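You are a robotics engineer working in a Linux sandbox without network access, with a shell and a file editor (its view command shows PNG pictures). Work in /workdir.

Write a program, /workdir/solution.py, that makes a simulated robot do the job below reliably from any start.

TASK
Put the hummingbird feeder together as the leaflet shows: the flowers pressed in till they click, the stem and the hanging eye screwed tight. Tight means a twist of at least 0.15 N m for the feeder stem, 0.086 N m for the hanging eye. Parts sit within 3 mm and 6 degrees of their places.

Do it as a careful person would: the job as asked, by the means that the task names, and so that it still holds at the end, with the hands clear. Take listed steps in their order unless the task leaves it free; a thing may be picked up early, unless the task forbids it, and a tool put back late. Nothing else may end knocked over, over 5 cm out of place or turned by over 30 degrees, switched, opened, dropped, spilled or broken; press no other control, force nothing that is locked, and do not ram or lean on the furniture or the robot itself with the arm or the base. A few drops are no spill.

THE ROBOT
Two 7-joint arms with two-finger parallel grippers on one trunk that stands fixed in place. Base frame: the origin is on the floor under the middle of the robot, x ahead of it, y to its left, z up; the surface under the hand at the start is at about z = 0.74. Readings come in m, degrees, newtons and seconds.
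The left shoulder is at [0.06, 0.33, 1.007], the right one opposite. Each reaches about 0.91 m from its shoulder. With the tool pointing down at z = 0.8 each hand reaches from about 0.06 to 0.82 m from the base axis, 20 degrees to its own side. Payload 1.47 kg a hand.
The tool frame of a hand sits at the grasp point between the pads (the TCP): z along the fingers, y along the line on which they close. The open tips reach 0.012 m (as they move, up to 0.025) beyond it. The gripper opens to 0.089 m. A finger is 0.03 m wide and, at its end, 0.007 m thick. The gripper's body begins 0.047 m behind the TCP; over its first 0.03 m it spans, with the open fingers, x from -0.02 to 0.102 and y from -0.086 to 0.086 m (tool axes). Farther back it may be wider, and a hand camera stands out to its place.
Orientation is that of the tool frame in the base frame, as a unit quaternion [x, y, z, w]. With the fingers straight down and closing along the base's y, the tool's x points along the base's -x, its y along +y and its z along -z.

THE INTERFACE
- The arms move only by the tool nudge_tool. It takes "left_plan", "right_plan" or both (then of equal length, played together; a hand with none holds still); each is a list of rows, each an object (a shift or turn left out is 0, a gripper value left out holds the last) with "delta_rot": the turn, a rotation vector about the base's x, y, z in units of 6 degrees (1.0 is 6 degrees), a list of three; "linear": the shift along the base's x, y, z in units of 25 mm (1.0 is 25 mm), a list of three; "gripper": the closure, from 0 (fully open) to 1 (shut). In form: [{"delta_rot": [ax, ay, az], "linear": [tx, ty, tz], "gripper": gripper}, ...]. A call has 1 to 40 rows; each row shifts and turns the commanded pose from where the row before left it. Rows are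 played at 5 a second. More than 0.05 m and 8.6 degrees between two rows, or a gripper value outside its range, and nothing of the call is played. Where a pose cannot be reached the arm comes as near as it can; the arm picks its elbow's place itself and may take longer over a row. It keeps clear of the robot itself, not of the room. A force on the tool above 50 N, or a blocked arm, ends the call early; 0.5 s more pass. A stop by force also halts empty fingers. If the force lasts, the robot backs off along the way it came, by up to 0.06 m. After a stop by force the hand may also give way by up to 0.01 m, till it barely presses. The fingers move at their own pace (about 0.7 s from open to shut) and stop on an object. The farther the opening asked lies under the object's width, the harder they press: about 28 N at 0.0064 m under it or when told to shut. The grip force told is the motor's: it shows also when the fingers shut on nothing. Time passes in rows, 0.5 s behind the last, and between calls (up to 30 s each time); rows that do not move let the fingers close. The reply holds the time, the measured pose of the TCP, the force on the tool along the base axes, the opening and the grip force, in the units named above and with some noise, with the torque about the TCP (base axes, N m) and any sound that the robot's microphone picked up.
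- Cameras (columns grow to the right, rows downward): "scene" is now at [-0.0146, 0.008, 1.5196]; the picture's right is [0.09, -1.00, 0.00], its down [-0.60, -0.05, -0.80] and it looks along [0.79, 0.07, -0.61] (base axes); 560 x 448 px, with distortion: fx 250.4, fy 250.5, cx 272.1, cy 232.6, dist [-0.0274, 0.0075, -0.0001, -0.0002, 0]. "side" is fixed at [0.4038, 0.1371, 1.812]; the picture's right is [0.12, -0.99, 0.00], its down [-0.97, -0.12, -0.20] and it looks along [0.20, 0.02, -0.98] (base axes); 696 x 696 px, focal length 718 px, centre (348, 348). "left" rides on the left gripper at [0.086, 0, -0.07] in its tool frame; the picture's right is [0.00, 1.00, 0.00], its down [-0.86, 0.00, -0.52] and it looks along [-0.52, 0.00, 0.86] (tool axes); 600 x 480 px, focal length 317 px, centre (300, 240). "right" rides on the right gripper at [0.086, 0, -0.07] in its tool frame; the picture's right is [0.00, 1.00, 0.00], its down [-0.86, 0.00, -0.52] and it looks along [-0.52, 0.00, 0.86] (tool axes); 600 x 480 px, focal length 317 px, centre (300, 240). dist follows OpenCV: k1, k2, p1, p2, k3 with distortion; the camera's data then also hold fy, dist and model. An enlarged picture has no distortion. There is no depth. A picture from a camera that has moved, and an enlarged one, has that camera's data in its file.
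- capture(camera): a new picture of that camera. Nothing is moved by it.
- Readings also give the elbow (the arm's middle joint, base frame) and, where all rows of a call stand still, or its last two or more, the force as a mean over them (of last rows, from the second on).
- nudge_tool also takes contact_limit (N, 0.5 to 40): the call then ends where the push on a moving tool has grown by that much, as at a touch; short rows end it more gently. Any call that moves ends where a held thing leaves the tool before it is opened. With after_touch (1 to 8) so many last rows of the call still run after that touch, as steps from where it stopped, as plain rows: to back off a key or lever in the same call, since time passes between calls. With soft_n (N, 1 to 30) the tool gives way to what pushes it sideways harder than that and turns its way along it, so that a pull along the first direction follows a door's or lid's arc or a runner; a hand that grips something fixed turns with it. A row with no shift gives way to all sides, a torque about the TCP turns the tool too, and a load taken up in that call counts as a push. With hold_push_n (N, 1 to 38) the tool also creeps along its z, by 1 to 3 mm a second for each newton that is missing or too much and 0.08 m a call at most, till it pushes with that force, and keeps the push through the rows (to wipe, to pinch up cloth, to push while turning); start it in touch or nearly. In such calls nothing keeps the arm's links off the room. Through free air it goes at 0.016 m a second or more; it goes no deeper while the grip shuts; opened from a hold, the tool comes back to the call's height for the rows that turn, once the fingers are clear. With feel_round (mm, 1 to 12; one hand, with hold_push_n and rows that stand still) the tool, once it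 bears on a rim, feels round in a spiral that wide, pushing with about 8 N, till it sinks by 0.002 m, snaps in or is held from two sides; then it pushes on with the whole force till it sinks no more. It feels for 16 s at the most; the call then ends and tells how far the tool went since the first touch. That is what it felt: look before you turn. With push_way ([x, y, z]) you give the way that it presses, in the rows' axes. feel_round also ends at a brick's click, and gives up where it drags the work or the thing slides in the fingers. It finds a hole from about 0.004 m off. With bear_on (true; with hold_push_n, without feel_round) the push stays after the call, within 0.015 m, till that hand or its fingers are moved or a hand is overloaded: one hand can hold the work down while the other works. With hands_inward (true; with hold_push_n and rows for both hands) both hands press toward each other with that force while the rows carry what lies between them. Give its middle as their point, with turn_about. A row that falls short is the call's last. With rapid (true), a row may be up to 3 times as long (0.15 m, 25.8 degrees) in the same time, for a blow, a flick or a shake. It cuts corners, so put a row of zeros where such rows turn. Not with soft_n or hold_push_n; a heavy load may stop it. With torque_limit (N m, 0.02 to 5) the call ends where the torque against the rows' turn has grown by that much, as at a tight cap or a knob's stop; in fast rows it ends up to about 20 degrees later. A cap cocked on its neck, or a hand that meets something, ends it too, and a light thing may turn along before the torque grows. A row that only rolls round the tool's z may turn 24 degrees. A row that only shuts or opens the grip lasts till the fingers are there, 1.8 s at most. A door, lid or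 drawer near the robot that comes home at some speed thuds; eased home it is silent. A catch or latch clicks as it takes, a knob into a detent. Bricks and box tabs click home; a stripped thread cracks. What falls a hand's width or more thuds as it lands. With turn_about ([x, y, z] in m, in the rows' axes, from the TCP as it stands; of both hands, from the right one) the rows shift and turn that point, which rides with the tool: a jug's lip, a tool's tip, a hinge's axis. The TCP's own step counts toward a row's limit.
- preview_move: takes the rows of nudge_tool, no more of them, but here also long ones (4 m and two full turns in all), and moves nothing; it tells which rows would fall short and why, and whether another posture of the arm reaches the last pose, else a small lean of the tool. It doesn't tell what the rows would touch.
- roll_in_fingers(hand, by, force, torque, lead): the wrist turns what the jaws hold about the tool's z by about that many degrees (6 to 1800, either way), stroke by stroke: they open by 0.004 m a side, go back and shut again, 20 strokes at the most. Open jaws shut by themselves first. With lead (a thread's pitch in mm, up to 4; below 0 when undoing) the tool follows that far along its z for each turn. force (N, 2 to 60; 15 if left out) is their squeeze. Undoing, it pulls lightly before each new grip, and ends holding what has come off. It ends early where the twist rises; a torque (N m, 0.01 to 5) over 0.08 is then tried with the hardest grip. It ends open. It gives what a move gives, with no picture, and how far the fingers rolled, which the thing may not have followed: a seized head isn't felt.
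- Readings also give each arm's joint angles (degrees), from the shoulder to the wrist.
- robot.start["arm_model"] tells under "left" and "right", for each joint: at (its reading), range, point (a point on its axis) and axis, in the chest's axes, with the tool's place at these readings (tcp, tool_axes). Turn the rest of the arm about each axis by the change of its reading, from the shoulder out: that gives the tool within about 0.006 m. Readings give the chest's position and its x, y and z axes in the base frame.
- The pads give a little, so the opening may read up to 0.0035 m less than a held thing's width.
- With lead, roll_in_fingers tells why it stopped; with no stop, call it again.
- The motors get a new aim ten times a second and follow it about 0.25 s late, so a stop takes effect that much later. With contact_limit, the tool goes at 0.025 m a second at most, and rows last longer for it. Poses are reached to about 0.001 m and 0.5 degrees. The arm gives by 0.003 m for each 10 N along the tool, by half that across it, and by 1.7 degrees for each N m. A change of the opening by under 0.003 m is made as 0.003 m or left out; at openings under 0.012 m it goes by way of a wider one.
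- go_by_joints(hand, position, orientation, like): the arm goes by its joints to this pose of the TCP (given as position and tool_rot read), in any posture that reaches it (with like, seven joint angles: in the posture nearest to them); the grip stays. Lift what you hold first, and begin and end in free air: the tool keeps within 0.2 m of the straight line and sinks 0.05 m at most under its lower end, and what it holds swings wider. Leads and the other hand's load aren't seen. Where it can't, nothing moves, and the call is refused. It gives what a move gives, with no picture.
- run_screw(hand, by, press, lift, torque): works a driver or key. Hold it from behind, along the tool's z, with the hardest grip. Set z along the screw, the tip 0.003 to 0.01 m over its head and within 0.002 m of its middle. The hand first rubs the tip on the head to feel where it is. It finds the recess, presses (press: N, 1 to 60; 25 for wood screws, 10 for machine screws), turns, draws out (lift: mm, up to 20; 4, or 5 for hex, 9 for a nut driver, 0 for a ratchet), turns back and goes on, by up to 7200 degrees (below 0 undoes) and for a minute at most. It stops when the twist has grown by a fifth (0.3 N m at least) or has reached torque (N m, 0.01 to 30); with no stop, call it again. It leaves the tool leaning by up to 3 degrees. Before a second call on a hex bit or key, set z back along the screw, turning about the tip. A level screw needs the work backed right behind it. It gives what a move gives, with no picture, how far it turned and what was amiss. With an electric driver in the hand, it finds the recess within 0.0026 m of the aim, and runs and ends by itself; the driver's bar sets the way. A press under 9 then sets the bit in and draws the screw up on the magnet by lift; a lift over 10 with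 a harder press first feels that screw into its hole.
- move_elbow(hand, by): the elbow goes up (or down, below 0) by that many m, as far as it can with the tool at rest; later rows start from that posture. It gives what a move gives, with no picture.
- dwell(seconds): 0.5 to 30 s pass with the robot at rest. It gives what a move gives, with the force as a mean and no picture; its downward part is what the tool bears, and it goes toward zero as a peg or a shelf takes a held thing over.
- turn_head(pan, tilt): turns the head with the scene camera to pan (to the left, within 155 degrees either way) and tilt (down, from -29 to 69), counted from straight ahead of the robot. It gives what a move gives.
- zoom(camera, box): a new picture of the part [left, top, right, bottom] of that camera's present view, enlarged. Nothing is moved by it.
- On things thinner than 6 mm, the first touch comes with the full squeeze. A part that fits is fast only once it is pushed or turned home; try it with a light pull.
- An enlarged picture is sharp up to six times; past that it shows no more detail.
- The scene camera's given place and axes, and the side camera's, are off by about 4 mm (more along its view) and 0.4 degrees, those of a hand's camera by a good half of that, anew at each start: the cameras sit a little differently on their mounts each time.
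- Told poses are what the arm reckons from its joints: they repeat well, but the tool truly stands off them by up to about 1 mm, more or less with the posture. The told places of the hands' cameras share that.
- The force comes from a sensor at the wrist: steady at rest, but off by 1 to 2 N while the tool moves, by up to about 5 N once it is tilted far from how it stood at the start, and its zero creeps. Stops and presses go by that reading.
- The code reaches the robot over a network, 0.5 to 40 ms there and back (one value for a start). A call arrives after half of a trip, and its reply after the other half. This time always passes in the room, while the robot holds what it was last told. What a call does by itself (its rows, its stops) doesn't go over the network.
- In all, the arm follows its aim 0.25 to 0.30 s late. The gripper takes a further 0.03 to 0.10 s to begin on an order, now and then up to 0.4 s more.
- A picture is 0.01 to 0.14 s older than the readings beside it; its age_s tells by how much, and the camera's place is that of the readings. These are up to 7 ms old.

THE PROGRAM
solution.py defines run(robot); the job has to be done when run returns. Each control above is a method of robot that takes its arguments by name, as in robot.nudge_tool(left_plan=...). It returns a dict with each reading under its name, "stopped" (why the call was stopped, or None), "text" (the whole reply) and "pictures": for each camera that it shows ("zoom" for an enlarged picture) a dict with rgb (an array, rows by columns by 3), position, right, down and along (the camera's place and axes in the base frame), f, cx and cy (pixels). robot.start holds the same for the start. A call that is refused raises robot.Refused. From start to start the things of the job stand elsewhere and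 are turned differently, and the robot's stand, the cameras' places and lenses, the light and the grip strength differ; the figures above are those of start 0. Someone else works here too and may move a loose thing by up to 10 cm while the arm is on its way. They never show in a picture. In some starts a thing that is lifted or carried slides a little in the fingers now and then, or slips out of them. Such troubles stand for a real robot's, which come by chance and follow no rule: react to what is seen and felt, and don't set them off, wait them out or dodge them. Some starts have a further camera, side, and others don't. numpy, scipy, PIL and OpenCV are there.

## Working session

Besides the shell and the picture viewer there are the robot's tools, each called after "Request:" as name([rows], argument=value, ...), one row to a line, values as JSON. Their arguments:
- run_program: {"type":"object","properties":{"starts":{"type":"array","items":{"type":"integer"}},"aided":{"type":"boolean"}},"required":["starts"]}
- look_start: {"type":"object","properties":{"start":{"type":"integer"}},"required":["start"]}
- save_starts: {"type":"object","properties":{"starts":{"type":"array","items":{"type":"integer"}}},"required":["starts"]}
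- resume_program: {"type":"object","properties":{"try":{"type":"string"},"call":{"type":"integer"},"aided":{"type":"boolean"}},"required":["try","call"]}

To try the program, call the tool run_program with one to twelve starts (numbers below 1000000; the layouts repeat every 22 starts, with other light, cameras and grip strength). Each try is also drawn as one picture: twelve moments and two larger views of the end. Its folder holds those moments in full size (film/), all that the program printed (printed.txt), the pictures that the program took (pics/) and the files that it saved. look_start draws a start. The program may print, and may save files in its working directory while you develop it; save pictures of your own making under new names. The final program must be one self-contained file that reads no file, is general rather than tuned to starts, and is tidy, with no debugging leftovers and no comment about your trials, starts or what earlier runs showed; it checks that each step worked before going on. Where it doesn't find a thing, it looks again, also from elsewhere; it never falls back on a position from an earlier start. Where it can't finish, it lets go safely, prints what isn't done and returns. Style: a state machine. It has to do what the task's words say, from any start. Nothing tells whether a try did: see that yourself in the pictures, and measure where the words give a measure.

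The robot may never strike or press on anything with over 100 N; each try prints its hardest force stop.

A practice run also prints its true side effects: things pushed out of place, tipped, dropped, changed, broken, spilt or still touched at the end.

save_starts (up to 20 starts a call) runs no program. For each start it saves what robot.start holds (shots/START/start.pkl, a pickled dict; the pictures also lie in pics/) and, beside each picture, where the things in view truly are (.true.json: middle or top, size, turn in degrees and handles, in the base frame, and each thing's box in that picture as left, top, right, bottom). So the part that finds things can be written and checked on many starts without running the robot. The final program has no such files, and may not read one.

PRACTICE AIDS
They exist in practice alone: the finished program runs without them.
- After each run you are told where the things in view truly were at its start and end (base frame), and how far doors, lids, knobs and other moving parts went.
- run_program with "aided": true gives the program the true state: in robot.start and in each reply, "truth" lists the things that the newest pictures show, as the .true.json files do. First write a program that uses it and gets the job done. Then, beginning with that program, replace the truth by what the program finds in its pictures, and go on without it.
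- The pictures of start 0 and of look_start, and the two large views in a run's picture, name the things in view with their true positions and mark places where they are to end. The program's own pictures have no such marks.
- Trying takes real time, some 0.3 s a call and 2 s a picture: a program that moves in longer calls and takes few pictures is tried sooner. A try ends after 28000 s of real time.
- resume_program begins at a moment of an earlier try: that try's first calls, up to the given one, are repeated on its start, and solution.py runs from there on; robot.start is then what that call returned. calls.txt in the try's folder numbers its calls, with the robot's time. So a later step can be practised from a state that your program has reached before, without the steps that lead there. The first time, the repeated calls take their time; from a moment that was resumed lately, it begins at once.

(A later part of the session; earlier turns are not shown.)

```bash
cd /workdir; cat dev/base0.py dev/shapes.py dev/vision.py
```

```text
"""Assembles the hummingbird feeder: cover, six flowers, stem, ant moat, seal and hanging eye.

The head camera finds the parts, a hand camera measures each one against a model of its shape, and touch, sound and
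twist tell when it is home. Lengths are in metres and angles in degrees, unless a name or docstring says mm.
"""
from dataclasses import dataclass, field, replace
from enum import Enum, auto
from functools import cached_property, lru_cache
from itertools import islice, product
from operator import itemgetter

import cv2
import numpy as np
from scipy.ndimage import gaussian_filter1d
from scipy.spatial.transform import Rotation

MM = 0.001
UP = np.array([0.0, 0.0, 1.0])
TABLE = 0.74
first = itemgetter(0)


class Setback(Exception):
    """A step did not work; the machine looks again and retries."""


def turn_z(degrees):
    c, s = np.cos(np.radians(degrees)), np.sin(np.radians(degrees))
    return np.array([[c, -s, 0], [s, c, 0], [0, 0, 1]])


def turn_y(degrees):
    c, s = np.cos(np.radians(degrees)), np.sin(np.radians(degrees))
    return np.array([[c, 0, s], [0, 1, 0], [-s, 0, c]])


def toward(degrees):
    return turn_z(degrees)[:, 0]


def bearing(vector):
    return float(np.degrees(np.arctan2(vector[1], vector[0])))


def wrap(degrees):
    return (degrees + 180) % 360 - 180


def apart(a, b):
    return float(np.hypot(a[0] - b[0], a[1] - b[1]))


def unit(vectors):
    return vectors / np.maximum(np.linalg.norm(vectors, axis=-1, keepdims=True), 1e-12)


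def circle(radius, count):
    return np.array([radius * toward(360 * k / count) for k in range(count)])


# ---------------------------------------------------------------- The parts

def lathe(profile, sides=36, petals=0.0):
    """Loops of a turned body from its (radius, height) outline in mm, listed from the bottom outward and up."""
    angle = np.arange(sides) * 2 * np.pi / sides
    radius, height = np.array(profile, float).T[:, :, None]
    radius = radius * (1 - np.reshape(petals, (-1, 1)) * (1 - np.abs(np.cos(2.5 * angle))))
    return np.stack([radius * np.cos(angle), radius * np.sin(angle), height + 0 * angle], axis=2)


def hoop(radius, wire, sides=36):
    angle = np.arange(21) * np.pi / 10
    return lathe(np.c_[radius + wire * np.cos(angle), wire * np.sin(angle)], sides)


def slab(sections):
    """Loops of a bar from its cross-sections (height, half length in x, y from, y to) in mm."""
    loops = [[(half, low, z), (half, high, z), (-half, high, z), (-half, low, z)] for z, half, low, high in sections]
    loops = np.array(loops, float)
    ends = np.repeat(loops.mean(axis=1, keepdims=True), 4, axis=1)
    return np.concatenate([ends[:1], loops, ends[-1:]])


class Shape:
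    """A surface of quads, with sample points along all edges that can show in a picture.

    spins are the turns about its axis under which its outline differs.
    """

    def __init__(self, tint, *bodies, spacing=1.5, spins=(0,)):
        self.tint, self.bodies, self.spins = tint, bodies, spins
        quads, normals, samples = [], [], []
        for loops in bodies:
            beside = np.roll(loops, -1, axis=1)
            normal = unit(np.cross(beside[1:] - loops[:-1], loops[1:] - beside[:-1]))
            quads.append(np.stack([loops[:-1], beside[:-1], beside[1:], loops[1:]], axis=2).reshape(-1, 4, 3))
            normals.append(normal.reshape(-1, 3))
            for edges in ((loops[1:-1], beside[1:-1], normal[:-1], normal[1:]),
                          (loops[:-1], loops[1:], normal, np.roll(normal, 1, axis=1))):
                start, end, one, other = (array.reshape(-1, 3) for array in edges)
                count = np.ceil(np.linalg.norm(end - start, axis=1) / spacing).astype(int)
                edge = np.repeat(np.arange(len(count)), count)
                share = (np.arange(len(edge)) - (np.cumsum(count) - count)[edge] + 0.5) / count[edge]
                samples.append(np.c_[(start[edge] + (end - start)[edge] * share[:, None]) * MM,
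                                     unit(end - start)[edge], one[edge], other[edge]])
        self.quads, self.normals = np.vstack(quads) * MM, np.vstack(normals)
        self.points, self.tangents, self.one, self.other = np.split(np.vstack(samples), 4, axis=1)
        self.sharp = np.sum(self.one * self.other, axis=1) < 0.8
        self.corners = np.unique(self.quads.reshape(-1, 3).round(5), axis=0)
        self.height = float(np.ptp(self.corners[:, 2]))
        self.middle = (self.corners.min(axis=0) + self.corners.max(axis=0)) / 2


@dataclass(eq=False)
class Part:
    """A shape somewhere in the room; at is the middle of its foot."""
    shape: Shape
    at: np.ndarray
    axes: np.ndarray = field(default_factory=lambda: np.eye(3))

    def place(self, points):
        return self.at + np.asarray(points) @ self.axes.T

    def moved(self, by):
        return replace(self, at=self.at + by)

    def spun(self, degrees):
        return replace(self, axes=self.axes @ turn_z(degrees))

    def seen_from(self, frame):
        return Part(self.shape, (self.at - frame.at) @ frame.axes, frame.axes.T @ self.axes)

    def carried_by(self, frame):
        return Part(self.shape, frame.place(self.at), frame.axes @ self.axes)

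    @property
    def corners(self):
        return self.place(self.shape.corners)

    @property
    def middle(self):
        return self.place(self.shape.middle)

    @property
    def yaw(self):
        return bearing(self.axes[:, 0])

    @property
    def tilt(self):
        return float(np.degrees(np.arccos(np.clip(self.axes[2, 2], -1, 1))))


HOLES = circle(56 * MM, 6)
COVER_TOP = 12 * MM
BOWL = Shape("clear", lathe([(0, 0), (85, 0), (85, 42), (80, 42), (50, 3.6), (0, 3.6)]), spacing=10)
CONE = Shape("red", lathe([(0, 3.4), (12.93, 3.4), (9, 41.8), (0, 41.8)]))
POST = Shape("gold", lathe([(4.05, 64), (4.05, 74.4), (3.05, 77.1), (0, 77.1)], 24), spacing=0.7)
HOLE = Shape("red", lathe([(6.2, 12), (5.18, 12), (5.18, 8.4), (6.2, 8.4)], 18), spacing=0.7)
THREAD = [(2.97, 90.5), (2.97, 101), (2, 102), (0, 102)]
ROD = Shape("gold", lathe(THREAD, 24), spacing=0.7)


@dataclass(eq=False)
class Kind:
    """How a part is handled.

    span is its width, grip the height above its foot where it is held, floor the lowest the fingertips may go, and
    lean the most the hand may lean when fitting it. Its foot meets the feeder at the height entry above the table,
    slides in to rest, and is home at seat. twist (N m) is what a screwed part is tightened to.
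    """
    name: str
    shape: Shape
    span: float
    grip: float
    floor: float
    lean: float
    entry: float
    rest: float
    seat: float
    twist: float = 0.0


COVER = Kind("cover", Shape("red", lathe([(0, 0), (89, 0), (89, 10.4), (83, 12), (15.3, 12), (15.3, 29.8),
                                          (4.35, 29.8), (4.35, 12), (0, 12)], 60),
                            hoop(105.6, 2.25, 60) + [0, 0, 9.7], *(HOLE.bodies[0] + at / MM for at in HOLES), spacing=4),
             span=0.031, grip=0.022, floor=0.015, lean=36, entry=0.069, rest=0.034, seat=0.034)
FLOWER = Kind("flower", Shape("gold", lathe([(0, 0), (3, 0), (4.6, 4), (4.6, 12), (13.8, 12.5), (16.3, 19.7),
                                             (14.6, 21.9), (2, 18.3), (2, 18.29), (0, 18.29)], 60,
                                            [0, 0, 0, 0, 0.09, 0.18, 0.17, 0, 0, 0]), spins=range(0, 72, 12)),
              span=0.031, grip=0.0185, floor=0.0145, lean=36, entry=0.046, rest=0.038, seat=0.034)
STEM = Kind("stem", Shape("gold", lathe([(0, 0), (13, 0), (13, 16.8), (6.8, 20.7), (6.8, 53), (12, 56.5),
                                         (12, 58.7), (2.74, 58.7), (2.74, 90), *THREAD])),
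            span=0.024, grip=0.0575, floor=0.044, lean=0, entry=0.077, rest=0.068, seat=0.064, twist=0.23)
MOAT = Kind("ant moat", Shape("red", lathe([(0, 0), (24, 0), (28.1, 25.5), (25, 25.5), (21.5, 2.5), (8, 2.5),
                                            (8, 22.5), (3.5, 22.5), (3.5, 2), (0, 2)]), spacing=3),
            span=0.056, grip=0.023, floor=0.013, lean=44, entry=0.166, rest=0.123, seat=0.123)
SEAL = Kind("seal", Shape("dark", lathe([(3.65, 0), (10, 0), (10, 7), (4.4, 7), (3.65, 6.3), (3.65, 0)])),
            span=0.020, grip=0.0055, floor=0.0018, lean=0, entry=0.166, rest=0.146, seat=0.146)
EYE = Kind("hanging eye", Shape("gold", lathe([(0, 0), (11.1, 0), (11.1, 12.8), (4, 18), (0, 18)]),
                                hoop(14.05, 2.8) @ turn_y(90) @ turn_z(90) + [0, 0, 30], spins=range(0, 180, 15)),
           span=0.034, grip=0.030, floor=0.021, lean=0, entry=0.166, rest=0.157, seat=0.154, twist=0.135)
STEPS = [COVER] + [FLOWER] * 6 + [STEM, MOAT, SEAL, EYE]


# ---------------------------------------------------------------- Seeing

TAPS = np.arange(-24, 25)
UPRIGHT = (5, 5, 0, 0, 0, 5)
SLIDE = (2, 2, 2, 1.5, 1.5, 1.5)
ANY_POSE = (4, 4, 4, 8, 8, 8)
SOUND_FIT, GOOD_FIT = 0.3, 0.45


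class Picture:
    def __init__(self, data, offset=0.0):
        self.rgb = data["rgb"]
        self.eye = np.array(data["position"]) + offset
        self.axes = np.array([data["right"], data["down"], data["along"]]).T
        self.focal, self.centre = data["f"], np.array([data["cx"], data["cy"]]) - 0.5
        self.size = np.array(self.rgb.shape[1::-1])
        red, green, blue = cv2.split(cv2.GaussianBlur(self.rgb.astype(np.float32), (0, 0), 0.7))
        self.redness, self.yellowness = (red - green) / (red + green + 20), (green - blue) / (green + blue + 30)
        self.light = red + green + blue
        self.tints = {"red": 1.5 * self.redness, "gold": 2.5 * self.yellowness, "dark": -np.sqrt(self.light + 30) / 9}

    def project(self, points):
        local = (points - self.eye) @ self.axes
        return self.centre + self.focal * local[..., :2] / np.maximum(local[..., 2:], 0.01)

    def rays(self, pixels):
        return (np.asarray(pixels, float) - self.centre) / self.focal @ self.axes[:, :2].T + self.axes[:, 2]

    def on_level(self, pixels, height):
        ray = self.rays(pixels)
        return self.eye + ray * (height - self.eye[2]) / ray[..., 2:]

    def scale(self, point):
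        return self.focal / ((point - self.eye) @ self.axes[:, 2])

    def box(self, points, margin):
        """The zoom box that holds the points with a margin around them."""
        pixels = self.project(np.vstack([points + margin * way for way in (*np.eye(3), *-np.eye(3))]))
        low, high = np.clip([pixels.min(axis=0), pixels.max(axis=0)], 0, self.size)
        half = np.clip(np.max((high - low) / self.size) / 2, 1 / 12, 1 / 2) * self.size
        middle = np.clip((low + high) / 2, half, self.size - half)
        return [round(float(value)) for value in (*middle - half, *middle + half)]

    def sample(self, tint, pixels):
        return cv2.remap(self.tints[tint], pixels.astype(np.float32), None, cv2.INTER_LINEAR,
                         borderMode=cv2.BORDER_REPLICATE)

    def contrast(self, tint, centres, inner, outer):
        """How much stronger the tint is on a level circle of radius inner than on one of radius outer."""
        near, far = (self.sample(tint, self.project(centres[:, None] + circle(radius, 10))).mean(axis=1)
                     for radius in (inner, outer))
        return near - far

    def facing(self, part):
        quads = part.place(part.shape.quads) - self.eye
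        normals = part.shape.normals @ part.axes.T
        front = np.sum(normals * quads[:, 0], axis=1) < 0
        return quads[front], normals[front]

    def silhouette(self, parts):
        mask = np.zeros(self.light.shape, np.uint8)
        for part in parts:
            for quad in np.round(self.project(self.facing(part)[0] + self.eye) * 8).astype(np.int32):
                cv2.fillConvexPoly(mask, quad, 1, shift=3)
        return mask

    def hidden(self, points, parts):
        rays = (points - self.eye).astype(np.float32)
        slack = 1 - 1.2 * MM / np.linalg.norm(rays, axis=1, keepdims=True)
        hidden = np.zeros(len(points), bool)
        for part in parts:
            quads, normals = self.facing(part)
            walls = np.cross(quads, np.roll(quads, -1, axis=1)).astype(np.float32)
            inside = np.all([rays @ walls[:, k].T <= 0 for k in range(4)], axis=0)
            nearer = np.sum(normals * quads.mean(axis=1), axis=1) > slack * (rays @ normals.T)
            hidden |= np.any(inside & nearer, axis=1)
        return hidden

    def edges(self, part, others=()):
        """The part's visible edge points, their outward directions in the picture, and which are outlines."""
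        shape, view = part.shape, (self.eye - part.at) @ part.axes - part.shape.points
        one, other = np.sum(shape.one * view, axis=1) > 0, np.sum(shape.other * view, axis=1) > 0
        chosen = np.flatnonzero((one != other) | (one & other & shape.sharp))
        points = part.place(shape.points[chosen])
        pixels = self.project(points)
        along = unit(self.project(points + MM * shape.tangents[chosen] @ part.axes.T) - pixels)
        across = along[:, ::-1] * [1, -1]
        outward = self.project(points + MM * (shape.one + shape.other)[chosen] @ part.axes.T) - pixels
        across *= np.where(np.sum(across * outward, axis=1) < 0, -1, 1)[:, None]
        keep = np.all((pixels > 4) & (pixels < self.size - 5), axis=1)
        keep[keep] = ~self.hidden(points[keep], [part, *others])
        return points[keep], across[keep], (one != other)[chosen][keep]

    def evidence(self, tint, pixels, across, outline, step):
        """Edge strength at taps along each edge point's outward direction."""
        taps = pixels[:, None] + TAPS[:, None] * step * across[:, None]
        own, shade = (3 * gaussian_filter1d(self.sample(name, taps), 1.2, order=1) for name in (tint, "dark"))
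        return np.where(outline[:, None], np.maximum(-own, 0) + 0.3 * np.abs(shade), np.abs(shade))


def best_shift(strength, across):
    """The taps at which the edge points lie after the one shift in the picture that most of them vote for."""
    shifts = np.stack(np.meshgrid(TAPS[2:-2], TAPS[2:-2]), axis=-1).reshape(-1, 2)
    shifts = shifts[np.hypot(*shifts.T) < TAPS[-2]]
    taps = np.round(shifts @ across.T).astype(int) - TAPS[0]
    votes = (strength / (strength + 0.2))[np.arange(len(across)), taps].mean(axis=1)
    return across @ shifts[np.argmax(votes * (1 - 0.15 * np.sum(shifts ** 2, axis=1) / TAPS[-1] ** 2))]


def align(pictures, part, slack, others=(), search=8 * MM):
    """Fits the part's edges to the pictures. slack: doubt in x, y, z (mm) and about x, y, z (degrees).

    A part whose height or axis is known may also look a little nearer or farther than it is.
    Returns the fitted part and the share of its outline that was found in place.
    """
    slack = np.maximum([*slack, 2.0 * (min(slack[:3]) < 1)], 1e-4)
    ways = MM * np.array([*np.eye(3), unit(part.middle - pictures[0].eye)])
    total, support = np.zeros(7), 0.0
    for sweep, span in enumerate((search, search / 3, 0, 0)):
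        pivot, tables = part.middle, []
        for picture in pictures:
            points, across, outline = picture.edges(part, others)
            if outline.sum() < 8:
                continue
            pixels = picture.project(points)
            step = max(span * picture.scale(pivot) / TAPS[-1], 0.5, picture.focal / 1300)
            moves = [*ways[:3], *(np.radians(1) * np.cross(axis, points - pivot) for axis in np.eye(3)), ways[3]]
            slopes = np.array([np.sum((picture.project(points + move / 10) - pixels) * across, axis=1)
                               for move in moves]).T * 10 / step
            strength = picture.evidence(part.shape.tint, pixels, across, outline, step)
            guess = best_shift(strength, across) if sweep == 0 else np.zeros(len(points))
            tables.append((strength, slopes, guess, outline))
        if not tables:
            return part, 0.0
        strength, slopes, guess, outline = (np.concatenate(column) for column in zip(*tables))
        for width in (4, 4, 3, 3, 2, 2, 2, 2):
            pull = strength ** 2 * np.exp(-0.5 * ((TAPS - guess[:, None]) / width) ** 2) + 1e-12
            found = pull @ TAPS / pull.sum(axis=1)
            weight = pull.max(axis=1) / (pull.max(axis=1) + 0.1 ** 2)
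            weighted = slopes.T * weight * min(1, 60 / len(weight)) / 2
            change = np.linalg.solve(weighted @ slopes + np.diag(slack ** -2), weighted @ found - total / slack ** 2)
            guess = slopes @ change
        total += change
        turn = Rotation.from_rotvec(change[3:6], degrees=True).as_matrix()
        part = replace(part, at=pivot + change[[0, 1, 2, 6]] @ ways + turn @ (part.at - pivot), axes=turn @ part.axes)
        support = float(np.mean((weight > 0.3)[outline] & (np.abs(found - guess) < 1)[outline]))
    return part.moved(-total[6] * ways[3]), support


def align_best(pictures, guesses, slack, others=(), search=8 * MM):
    return max((align(pictures, guess, slack, others, search) for guess in guesses), key=lambda fit: fit[1])


def spins_of(part):
    return [part.spun(spin) for spin in part.shape.spins]


def snug(part):
    """The doubt about a part that has not slid in the fingers; a tall one may sway a little."""
    sway = 10 * part.shape.height
    return 2, 2, 0, sway, sway, 5
```

```bash
cd /workdir; cat dev/world.py dev/motion.py
```

```text
# ---------------------------------------------------------------- The table

CELL = 1.5 * MM
CORNER = np.array([0.38, -0.44, TABLE])
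GRID = CORNER + CELL * np.stack([*np.mgrid[:520, :780], np.zeros((520, 780))], axis=2)
BLOCK_HEIGHT = 18 * MM


def cells(points):
    index = np.round((points[..., :2] - CORNER[:2]) / CELL).astype(int)
    return tuple(np.clip(index, 0, np.array(GRID.shape[:2]) - 1).T)


def disc(radius):
    return cv2.getStructuringElement(cv2.MORPH_ELLIPSE, (2 * round(radius / CELL) + 1,) * 2)


def grown(mask, by):
    return (cv2.dilate if by > 0 else cv2.erode)(mask.astype(np.uint8), disc(abs(by))) > 0


def blobs(mask):
    """The mask's connected patches as arrays of (column, row), the largest first."""
    _, labels = cv2.connectedComponents(mask.astype(np.uint8))
    sizes = np.bincount(labels.ravel())
    order = [k for k in np.argsort(-sizes)[:40] if k and sizes[k] > 30]
    return [np.argwhere(labels == k)[:, ::-1].astype(np.int32) for k in order]


def largest_hull(mask, thread):
    """The convex hull of the mask's largest broad patch, without offshoots as thin as thread."""
    hull = np.zeros(mask.shape, np.uint8)
    for blob in blobs(grown(grown(mask, -thread / 2), thread / 2))[:1]:
        if len(blob) > (0.04 / CELL) ** 2:
            cv2.fillConvexPoly(hull, cv2.convexHull(blob), 1)
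    return hull


class Overhead(Picture):
    """Pictures from one point, joined into one that looks straight down, with a pixel for each cell of the table.

    unexplained holds, for each tint, the pixels that no part accounts for yet.
    """

    def __init__(self, pictures):
        eye, rgb = pictures[0].eye, np.zeros(GRID.shape, np.uint8)
        for picture in pictures:
            pixels = picture.project(GRID).astype(np.float32)
            inside = np.all((pixels >= 1) & (pixels <= picture.size - 2), axis=2)
            rgb[inside] = cv2.remap(picture.rgb, pixels, None, cv2.INTER_LINEAR)[inside]
        row, column = (eye - CORNER)[:2] / CELL + 0.5
        super().__init__({"rgb": rgb, "position": eye, "right": (0, 1, 0), "down": (1, 0, 0), "along": -UP,
                          "f": (eye[2] - TABLE) / CELL, "cx": column, "cy": row})
        self.green = (self.redness < -0.04) & (np.abs(self.yellowness - 0.07) < 0.08) & (self.light > 170)
        if not self.green.any():
            raise Setback("the table is not in view")
        red, yellow = (channel - np.median(channel[self.green]) + usual
                       for channel, usual in ((self.redness, -0.125), (self.yellowness, 0.06)))
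        light = self.light / np.median(self.light[self.green])
        warm = (red > -0.04) & (red < 0.25) & (yellow > 0.085)
        gold = warm & (yellow > 0.23)
        self.white = (np.abs(red) < 0.05) & (np.abs(yellow) < 0.05) & (light > 1.3)
        self.wood = largest_hull(warm & ~gold & (red > 0) & (light > 0.7), 3 * MM)
        self.unexplained = {"red": (red > 0.25) & (yellow < 0.2),
                            "gold": gold | (warm & grown(gold, 9 * MM) & ~grown(self.wood, 6 * MM)),
                            "dark": (light < 0.62) & (light > 0) & (np.abs(red) < 0.18) & (yellow < 0.1)}

    def explain(self, parts, doubt=4.5 * MM):
        for tint, mask in self.unexplained.items():
            mask &= ~grown(self.silhouette([part for part in parts if part.shape.tint == tint]), doubt)

    def ground(self):
        """The heights of the table, the flowers' block and the leaflet, and the part of the table that is in use."""
        top = self.project(GRID + UP * BLOCK_HEIGHT).astype(np.float32)
        block = self.wood & cv2.remap(self.wood, top, None, cv2.INTER_NEAREST)
        table = largest_hull(self.green, 24 * MM)
        leaflet = largest_hull(self.white & (table > 0), 12 * MM)
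        slope = np.minimum(0.04 + 4 * CELL * np.cumsum(leaflet, axis=0), 0.3)
        heights = TABLE + BLOCK_HEIGHT * block + leaflet * slope
        return heights.astype(np.float32), (table > leaflet) & (GRID[..., 0] < 1.05)

    def match(self, part, reach):
        """Slides the part's silhouette over its tint nearby. Gives how alike they are, and the part moved there."""
        inside = self.silhouette([part])
        left, top, width, height = cv2.boundingRect(inside)
        if width * height < 30:
            return 0.0, part
        inside, reach = np.pad(inside[top:top + height, left:left + width], 5), round(reach / CELL)
        rim = grown(inside, 6 * MM) & ~grown(inside, 1.5 * MM)
        window = np.pad(self.unexplained[part.shape.tint], reach + 5)[top:, left:]
        window = window[:height + 2 * reach + 10, :width + 2 * reach + 10].astype(np.float32)
        pattern = (inside / inside.sum() - rim / rim.sum()).astype(np.float32)
        _, likeness, _, shift = cv2.minMaxLoc(cv2.matchTemplate(window, pattern, cv2.TM_CCORR))
        return likeness, part.moved(self.on_level(self.project(part.middle) + shift - reach, part.middle[2]) - part.middle)

    def find(self, shape, height, region):
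        """The part of this shape that stands upright with its foot at this height within the region, or None."""
        model, matches = Part(shape, UP * height), []
        for blob in blobs(self.unexplained[shape.tint]):
            guess = model.moved(self.on_level(blob.mean(axis=0), model.middle[2]) - model.middle)
            reach = CELL * (np.ptp(blob, axis=0).max() / 2 + 6)
            matches += [self.match(part, reach) for part in (spins_of(guess) if shape is EYE.shape else [guess])]
        likeness, part = max((entry for entry in matches if region[cells(entry[1].at)]), key=lambda entry: entry[0],
                             default=(0, None))
        if likeness < 0.55:
            return None
        self.explain([part])
        part.likeness = likeness  #D
        return part


class Relief:
    """The height of whatever stands on each cell of the table."""

    def __init__(self, ground, parts):
        quads = np.vstack([np.zeros((0, 4, 3))] + [part.place(part.shape.quads) for part in parts])
        tops, layer = quads[:, :, 2].max(axis=1), np.zeros_like(ground)
        corners = np.round((quads[:, :, 1::-1] - CORNER[1::-1]) / CELL * 8).astype(np.int32)
        for k in np.argsort(tops):
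            cv2.fillConvexPoly(layer, corners[k], float(tops[k]), shift=3)
        self.heights, self.widened = np.maximum(ground, layer), {}

    def around(self, margin):
        if margin not in self.widened:
            self.widened[margin] = cv2.dilate(self.heights, disc(margin))
        return self.widened[margin]

    def clearance(self, points, margin):
        return float(np.min(points[:, 2] - self.around(margin)[cells(points)]))

    def meets(self, picture, pixel, above):
        """Where the sight line through the pixel first comes down to that height above whatever stands there."""
        points = np.array([picture.on_level(pixel, TABLE + above + k * MM) for k in range(180, -1, -2)])
        return points[np.argmax(points[:, 2] <= self.heights[cells(points)] + above + MM)]


class Feeder:
    """The basin and the parts fitted to it, in a frame that turns with the cover."""

    def __init__(self, at):
        self.frame = Part(BOWL, at)
        self.fitted = []
        self.measured = False

    @property
    def at(self):
        return self.frame.at

    @property
    def parts(self):
        return [replace(self.frame, shape=shape) for shape in (BOWL, CONE, POST)] + [
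            part.carried_by(self.frame) for part in self.fitted]

    def part(self, kind):
        return next(part for part in self.parts if part.shape is kind.shape)

    def move_to(self, point):
        self.frame = replace(self.frame, at=np.r_[point[:2], TABLE])

    def filled(self):
        return np.array([any(apart(part.at, hole) < 10 * MM for part in self.fitted) for hole in HOLES])

    def seats(self, kind):
        places = HOLES[~self.filled()] if kind is FLOWER else np.zeros((1, 3))
        return [Part(kind.shape, place + UP * kind.seat).carried_by(self.frame) for place in places]

    def target(self, kind, seat):
        """What a part of this kind is aimed at."""
        if kind is FLOWER:
            return replace(seat, shape=HOLE)
        if kind in (COVER, STEM):
            return replace(self.frame, shape=POST)
        return replace(self.part(STEM), shape=STEM.shape if kind is MOAT else ROD)

    def measure_cover(self, picture, fingers):
        cover = Part(COVER.shape, self.at + UP * COVER.seat, self.frame.axes)
        others = [fingers] + [part for part in self.parts[3:] if part.shape is not COVER.shape]
        cover, support = align([picture], cover, (8, 8, 0, 0, 0, 0), others, 18 * MM)
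        if support < SOUND_FIT:
            raise Setback("the cover is not to be seen on the basin")

        def likeness(turn):
            holes = cover.spun(turn).place(HOLES + UP * COVER_TOP)
            seen = np.where(self.filled(), picture.contrast("gold", holes + UP * 8 * MM, 10 * MM, 21 * MM),
                            -picture.contrast("red", holes, 2.5 * MM, 7.5 * MM))
            return seen.sum() - abs(turn) / 200

        cover, _ = align([picture], cover.spun(max(range(-180, 180), key=likeness)), (2, 2, 0, 0, 0, 1), others, 3 * MM)
        self.frame = Part(BOWL, cover.at - UP * COVER.seat, cover.axes)


def orientations(shape):
    """Ways a part may lie, spread evenly."""
    for tilt in np.arange(0, 46 if shape is COVER.shape else 181, 22.5):
        for azimuth in np.linspace(0, 360, max(1, round(16 * np.sin(np.radians(tilt)))), endpoint=False):
            for spin in shape.spins[::3] if shape is EYE.shape else [0]:
                yield turn_z(azimuth) @ turn_y(tilt) @ turn_z(spin)


def crossing(eyes, points):
    """The place nearest to the lines from the eyes through the points."""
    across = [np.eye(3) - np.outer(ray, ray) for ray in unit(np.array(points) - eyes)]
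    return np.linalg.solve(sum(across), sum(matrix @ eye for matrix, eye in zip(across, eyes)))


def any_pose(pictures, shape, spot, known):
    """Finds a part near the spot, however it lies, in pictures from two places. Gives the part and its support."""
    views, guesses = [Overhead([picture]) for picture in pictures], []
    for view in views:
        view.explain(known, 3 * MM)
    for axes in orientations(shape):
        part = Part(shape, spot - axes @ shape.middle, axes)
        for reach in (45 * MM, 9 * MM):
            likeness, moved = zip(*(view.match(part, reach) for view in views))
            part = part.moved(crossing([view.eye for view in views], [one.middle for one in moved]) - part.middle)
        if abs(part.middle[2] - spot[2]) < 0.06:
            guesses.append((np.mean(likeness), part))
    fits = []
    for _, guess in sorted(guesses, key=lambda entry: -entry[0])[:10]:
        part, _ = align_best(pictures, spins_of(guess)[::2] if shape is FLOWER.shape else [guess], ANY_POSE, known, 5 * MM)
        fits.append(align(pictures, part, ANY_POSE, known, 2 * MM))
    return max(fits, key=lambda fit: fit[1], default=(None, 0.0))


# ---------------------------------------------------------------- The arms

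FULL_GAP = 0.0889
FLIP = np.diag([1.0, -1.0, -1.0])
SHOULDER = {"left": np.array([0.06, 0.33, 1.007]), "right": np.array([0.06, -0.33, 1.007])}
WRIST_REACH, WRIST_BACK, WRIST_ASIDE = 0.643, 0.247, 0.076
YAW_RANGE = 120
CAMERA, SIGHT = np.array([0.086, 0, -0.07]), np.array([-0.52, 0, 0.86])


@dataclass(eq=False)
class Pose:
    """A hand's pose. Its camera lies toward yaw; lean tips the fingers that way, bank tips them sideways."""
    at: np.ndarray
    yaw: float
    lean: float = 0.0
    bank: float = 0.0

    @cached_property
    def axes(self):
        return Rotation.from_euler("ZYX", [self.yaw, -self.lean, self.bank], degrees=True).as_matrix() @ FLIP

    def place(self, points):
        return self.at + np.asarray(points) @ self.axes.T

    def moved(self, by):
        return replace(self, at=self.at + by)

    def swing(self, other):
        return float(np.linalg.norm([other.yaw - self.yaw, other.lean - self.lean, other.bank - self.bank]))

    def steps_to(self, other, count):
        ends = [np.r_[pose.at, pose.yaw, pose.lean, pose.bank] for pose in (self, other)]
        return [Pose(row[:3], *row[3:]) for row in np.linspace(*ends, count + 1)[1:]]


PARKED = {"left": Pose(np.array([0.36, 0.62, 0.97]), 30), "right": Pose(np.array([0.42, -0.45, 0.97]), 0)}


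def tip_reach(gap):
    """How far the fingertips reach beyond the TCP; they swing on an arc as they close."""
    aside = 0.0355 - (FULL_GAP - gap) / 2
    return float(np.sqrt(0.055 ** 2 - aside ** 2)) - 0.030


def finger_shape(gap):
    half, tip = gap / 2 / MM + 0.15, tip_reach(gap) / MM - 1.3
    corners = ((37.3, 11.9), (36.4, 14.1), (34.2, 15), (3.1, 15), (0.9, 14.1), (0, 11.9))
    pad = slab([(tip - back, width, half, half + 2.1) for back, width in corners])
    plate = slab([(tip - back, 15, half + 2.1, half + 7.3) for back in (37.3, 0)])
    return Shape("dark", *(body @ turn_z(angle) for body in (pad, plate) for angle in (0, 180)))


@lru_cache
def hand_points(gap):
    """Points on the fingers, the gripper's body, its camera and the wrist, in the tool frame."""
    half, tip = gap / 2 / MM, tip_reach(gap) / MM
    finger = np.array([(half, tip), (half + 7, tip), (half + 13, tip - 10), (half + 13, tip - 25),
                       (half + 19, tip - 42), (55 + 0.73 * half, -36 - 0.75 * half)])
    points = [(x, side * y, z) for start, end in zip(finger, finger[1:]) for y, z in np.linspace(start, end, 5)
              for side in (-1, 1) for x in np.linspace(-15, 15, 5)]
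    points += [(x * width, y, z) for z, width in ((-48, 25), (-64, 27), (-80, 29), (-98, 31), (-115, 34), (-150, 38))
               for x in np.linspace(-1, 1, 7) for y in np.linspace(-52, 52, 13)]
    points += [(x, y, z) for y in np.linspace(-16, 16, 5)
               for x, z in ((-55, -82), (-55, -102), (-55, -122), (50, -108), (63, -100), (76, -78), (96, -64), (112, -86))]
    points += [(x, y, z) for x, y, _ in circle(48, 24) for z in range(-270, -169, 20)]
    return np.array(points) * MM


def row(shift=(0, 0, 0), turn=(0, 0, 0)):
    return {"linear": [float(value) / 0.025 for value in shift], "delta_rot": [float(value) / 6 for value in turn]}


class Arm:
    def __init__(self, robot, readings, side):
        self.robot, self.readings, self.side = robot, readings, side
        self.first_view, self.first_pose = Picture(robot.start["pictures"][side]), self.pose
        self.camera_offset = None

    def call(self, control, **arguments):
        reply = getattr(self.robot, control)(**arguments)
        self.readings.update(reply)
        return reply

    def reading(self, name):
        return np.array(self.readings[f"{self.side}_{name}"])

    @property
    def at(self):
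        return self.reading("position")

    @property
    def gap(self):
        return float(self.reading("finger_gap"))

    @property
    def pose(self):
        yaw, pitch, bank = (Rotation.from_quat(self.reading("tool_rot")) * Rotation.from_matrix(FLIP)).as_euler(
            "ZYX", degrees=True)
        near = self.heading(self.at) + self.reading("joint angles")[6] * (1 if self.side == "left" else -1)
        return Pose(self.at, near + wrap(yaw - near), -pitch, bank)

    @property
    def fingers(self):
        return Part(finger_shape(self.gap), self.at, self.pose.axes)

    def heading(self, point):
        return bearing(point - SHOULDER[self.side])

    def spare_reach(self, pose):
        along, out = pose.axes[:, 2], pose.at - SHOULDER[self.side]
        wrist = out - WRIST_BACK * along - WRIST_ASIDE * unit(out - along * (out @ along))
        return WRIST_REACH - float(np.linalg.norm(wrist))

    def within_reach(self, pose):
        for _ in range(200):
            if self.spare_reach(pose) >= 0:
                break
            pose = pose.moved(-2 * MM * toward(self.heading(pose.at)))
        return pose

    def play(self, rows, **options):
        for start in range(0, len(rows), 40):
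            reply = self.call("nudge_tool", **{f"{self.side}_plan": rows[start:start + 40]}, **options)
            if reply["stopped"]:
                break
        return reply

    def shift(self, by, step=0.02, rest=0, **options):
        count = max(1, int(np.ceil(np.linalg.norm(by) / step)))
        return self.play([row(np.asarray(by) / count)] * count + [row()] * rest, **options)

    def roll(self, degrees, step=22, **options):
        count = max(1, int(np.ceil(abs(degrees) / step)))
        return self.play([row(turn=UP * degrees / count)] * count, **options)

    def open(self, gap):
        return self.play([{"gripper": float(np.clip(1 - gap / FULL_GAP, 0, 1))}])

    def bear_down(self, force):
        """Presses straight down. The arm sags outward under the load, so it aims inward by as much."""
        sag = (SHOULDER[self.side][2] + 0.05 - self.at[2]) / apart(self.at, SHOULDER[self.side])
        way = -unit(UP + sag * toward(self.heading(self.at)))
        return self.play([row()] * 8, hold_push_n=force, push_way=way.tolist())

    def rows_through(self, poses, step, swing):
        rows, last = [], self.pose
        for goal in poses:
            count = int(np.ceil(max(np.linalg.norm(goal.at - last.at) / step, last.swing(goal) / swing) - 0.01))
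            for pose in last.steps_to(goal, count):
                rows.append(row(pose.at - last.at, Rotation.from_matrix(pose.axes @ last.axes.T).as_rotvec(degrees=True)))
                last = pose
        return rows

    def can_follow(self, poses):
        reply = self.robot.preview_move(**{f"{self.side}_plan": self.rows_through(poses, 1.0, 60)})
        return "fall short" not in reply["text"]

    def follow(self, poses, step=0.02):
        reply = self.play(self.rows_through(poses, step, 7.5) + [row()])
        if reply["stopped"]:
            raise Setback(reply["stopped"])
        if np.linalg.norm(self.at - poses[-1].at) > 6 * MM:
            raise Setback(f"the {self.side} hand fell short of its aim")

    def travel(self, goal, relief, load=None):
        """Goes to the goal over everything that stands in the way."""
        points, start = hand_points(self.gap), self.pose
        if load is not None:
            points = np.vstack([points, load.corners])
        for height in np.arange(min(start.at[2], goal.at[2]), 1.12, 0.01):
            up, over = (self.within_reach(pose.moved(UP * max(0, height - pose.at[2]))) for pose in (start, goal))
            if all(relief.clearance(pose.place(points), 15 * MM) > 11 * MM for pose in [up, *up.steps_to(over, 30)]):
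                break
        self.follow([up, over, goal], 0.035 if load is None else 0.02)

    def settle(self, point):
        for _ in range(5):
            miss = point - self.at
            if np.hypot(*miss[:2]) < 0.4 * MM and abs(miss[2]) < 0.7 * MM:
                break
            self.shift(0.7 * miss, rest=1)

    def look(self, points, margin):
        """A picture from the hand's camera, enlarged on the points."""
        pose = self.pose
        box = self.first_view.box(self.first_pose.place((points - pose.at) @ pose.axes), margin)
        data = self.call("zoom", camera=self.side, box=box)["pictures"]["zoom"]
        return Picture(data, 0.0 if self.camera_offset is None else pose.axes @ self.camera_offset)

    def calibrate(self):
        """Finds how the hand's camera really sits, from where it shows the fingers."""
        self.open(0.044)
        picture = self.look(self.fingers.corners, 8 * MM)
        fingers = self.fingers
        ray = unit(fingers.middle - picture.eye)
        seen, support = align_best([picture], [fingers.moved(ray * MM * k) for k in (0, -4, 4)], (4, 4, 4, 0, 0, 0))
        if support < 0.3:
            raise Setback(f"the {self.side} camera does not show its fingers clearly")
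        self.camera_offset = (fingers.at - seen.at) @ fingers.axes


class Head:
    """The scene camera, turned to the table. offset corrects where it is told to be."""

    PATCHES = [np.array([(x, y, TABLE) for x in (0.47, 1.02) for y in span]) for span in ((-0.34, 0.2), (0.1, 0.64))]

    def __init__(self, robot):
        self.robot, self.offset = robot, np.zeros(3)
        robot.turn_head(pan=8, tilt=48)
        self.first_view = Picture(robot.capture(camera="scene")["pictures"]["scene"])

    def look(self):
        replies = [self.robot.zoom(camera="scene", box=self.first_view.box(patch, 0.02)) for patch in self.PATCHES]
        return Overhead([Picture(reply["pictures"]["zoom"], self.offset) for reply in replies])
```

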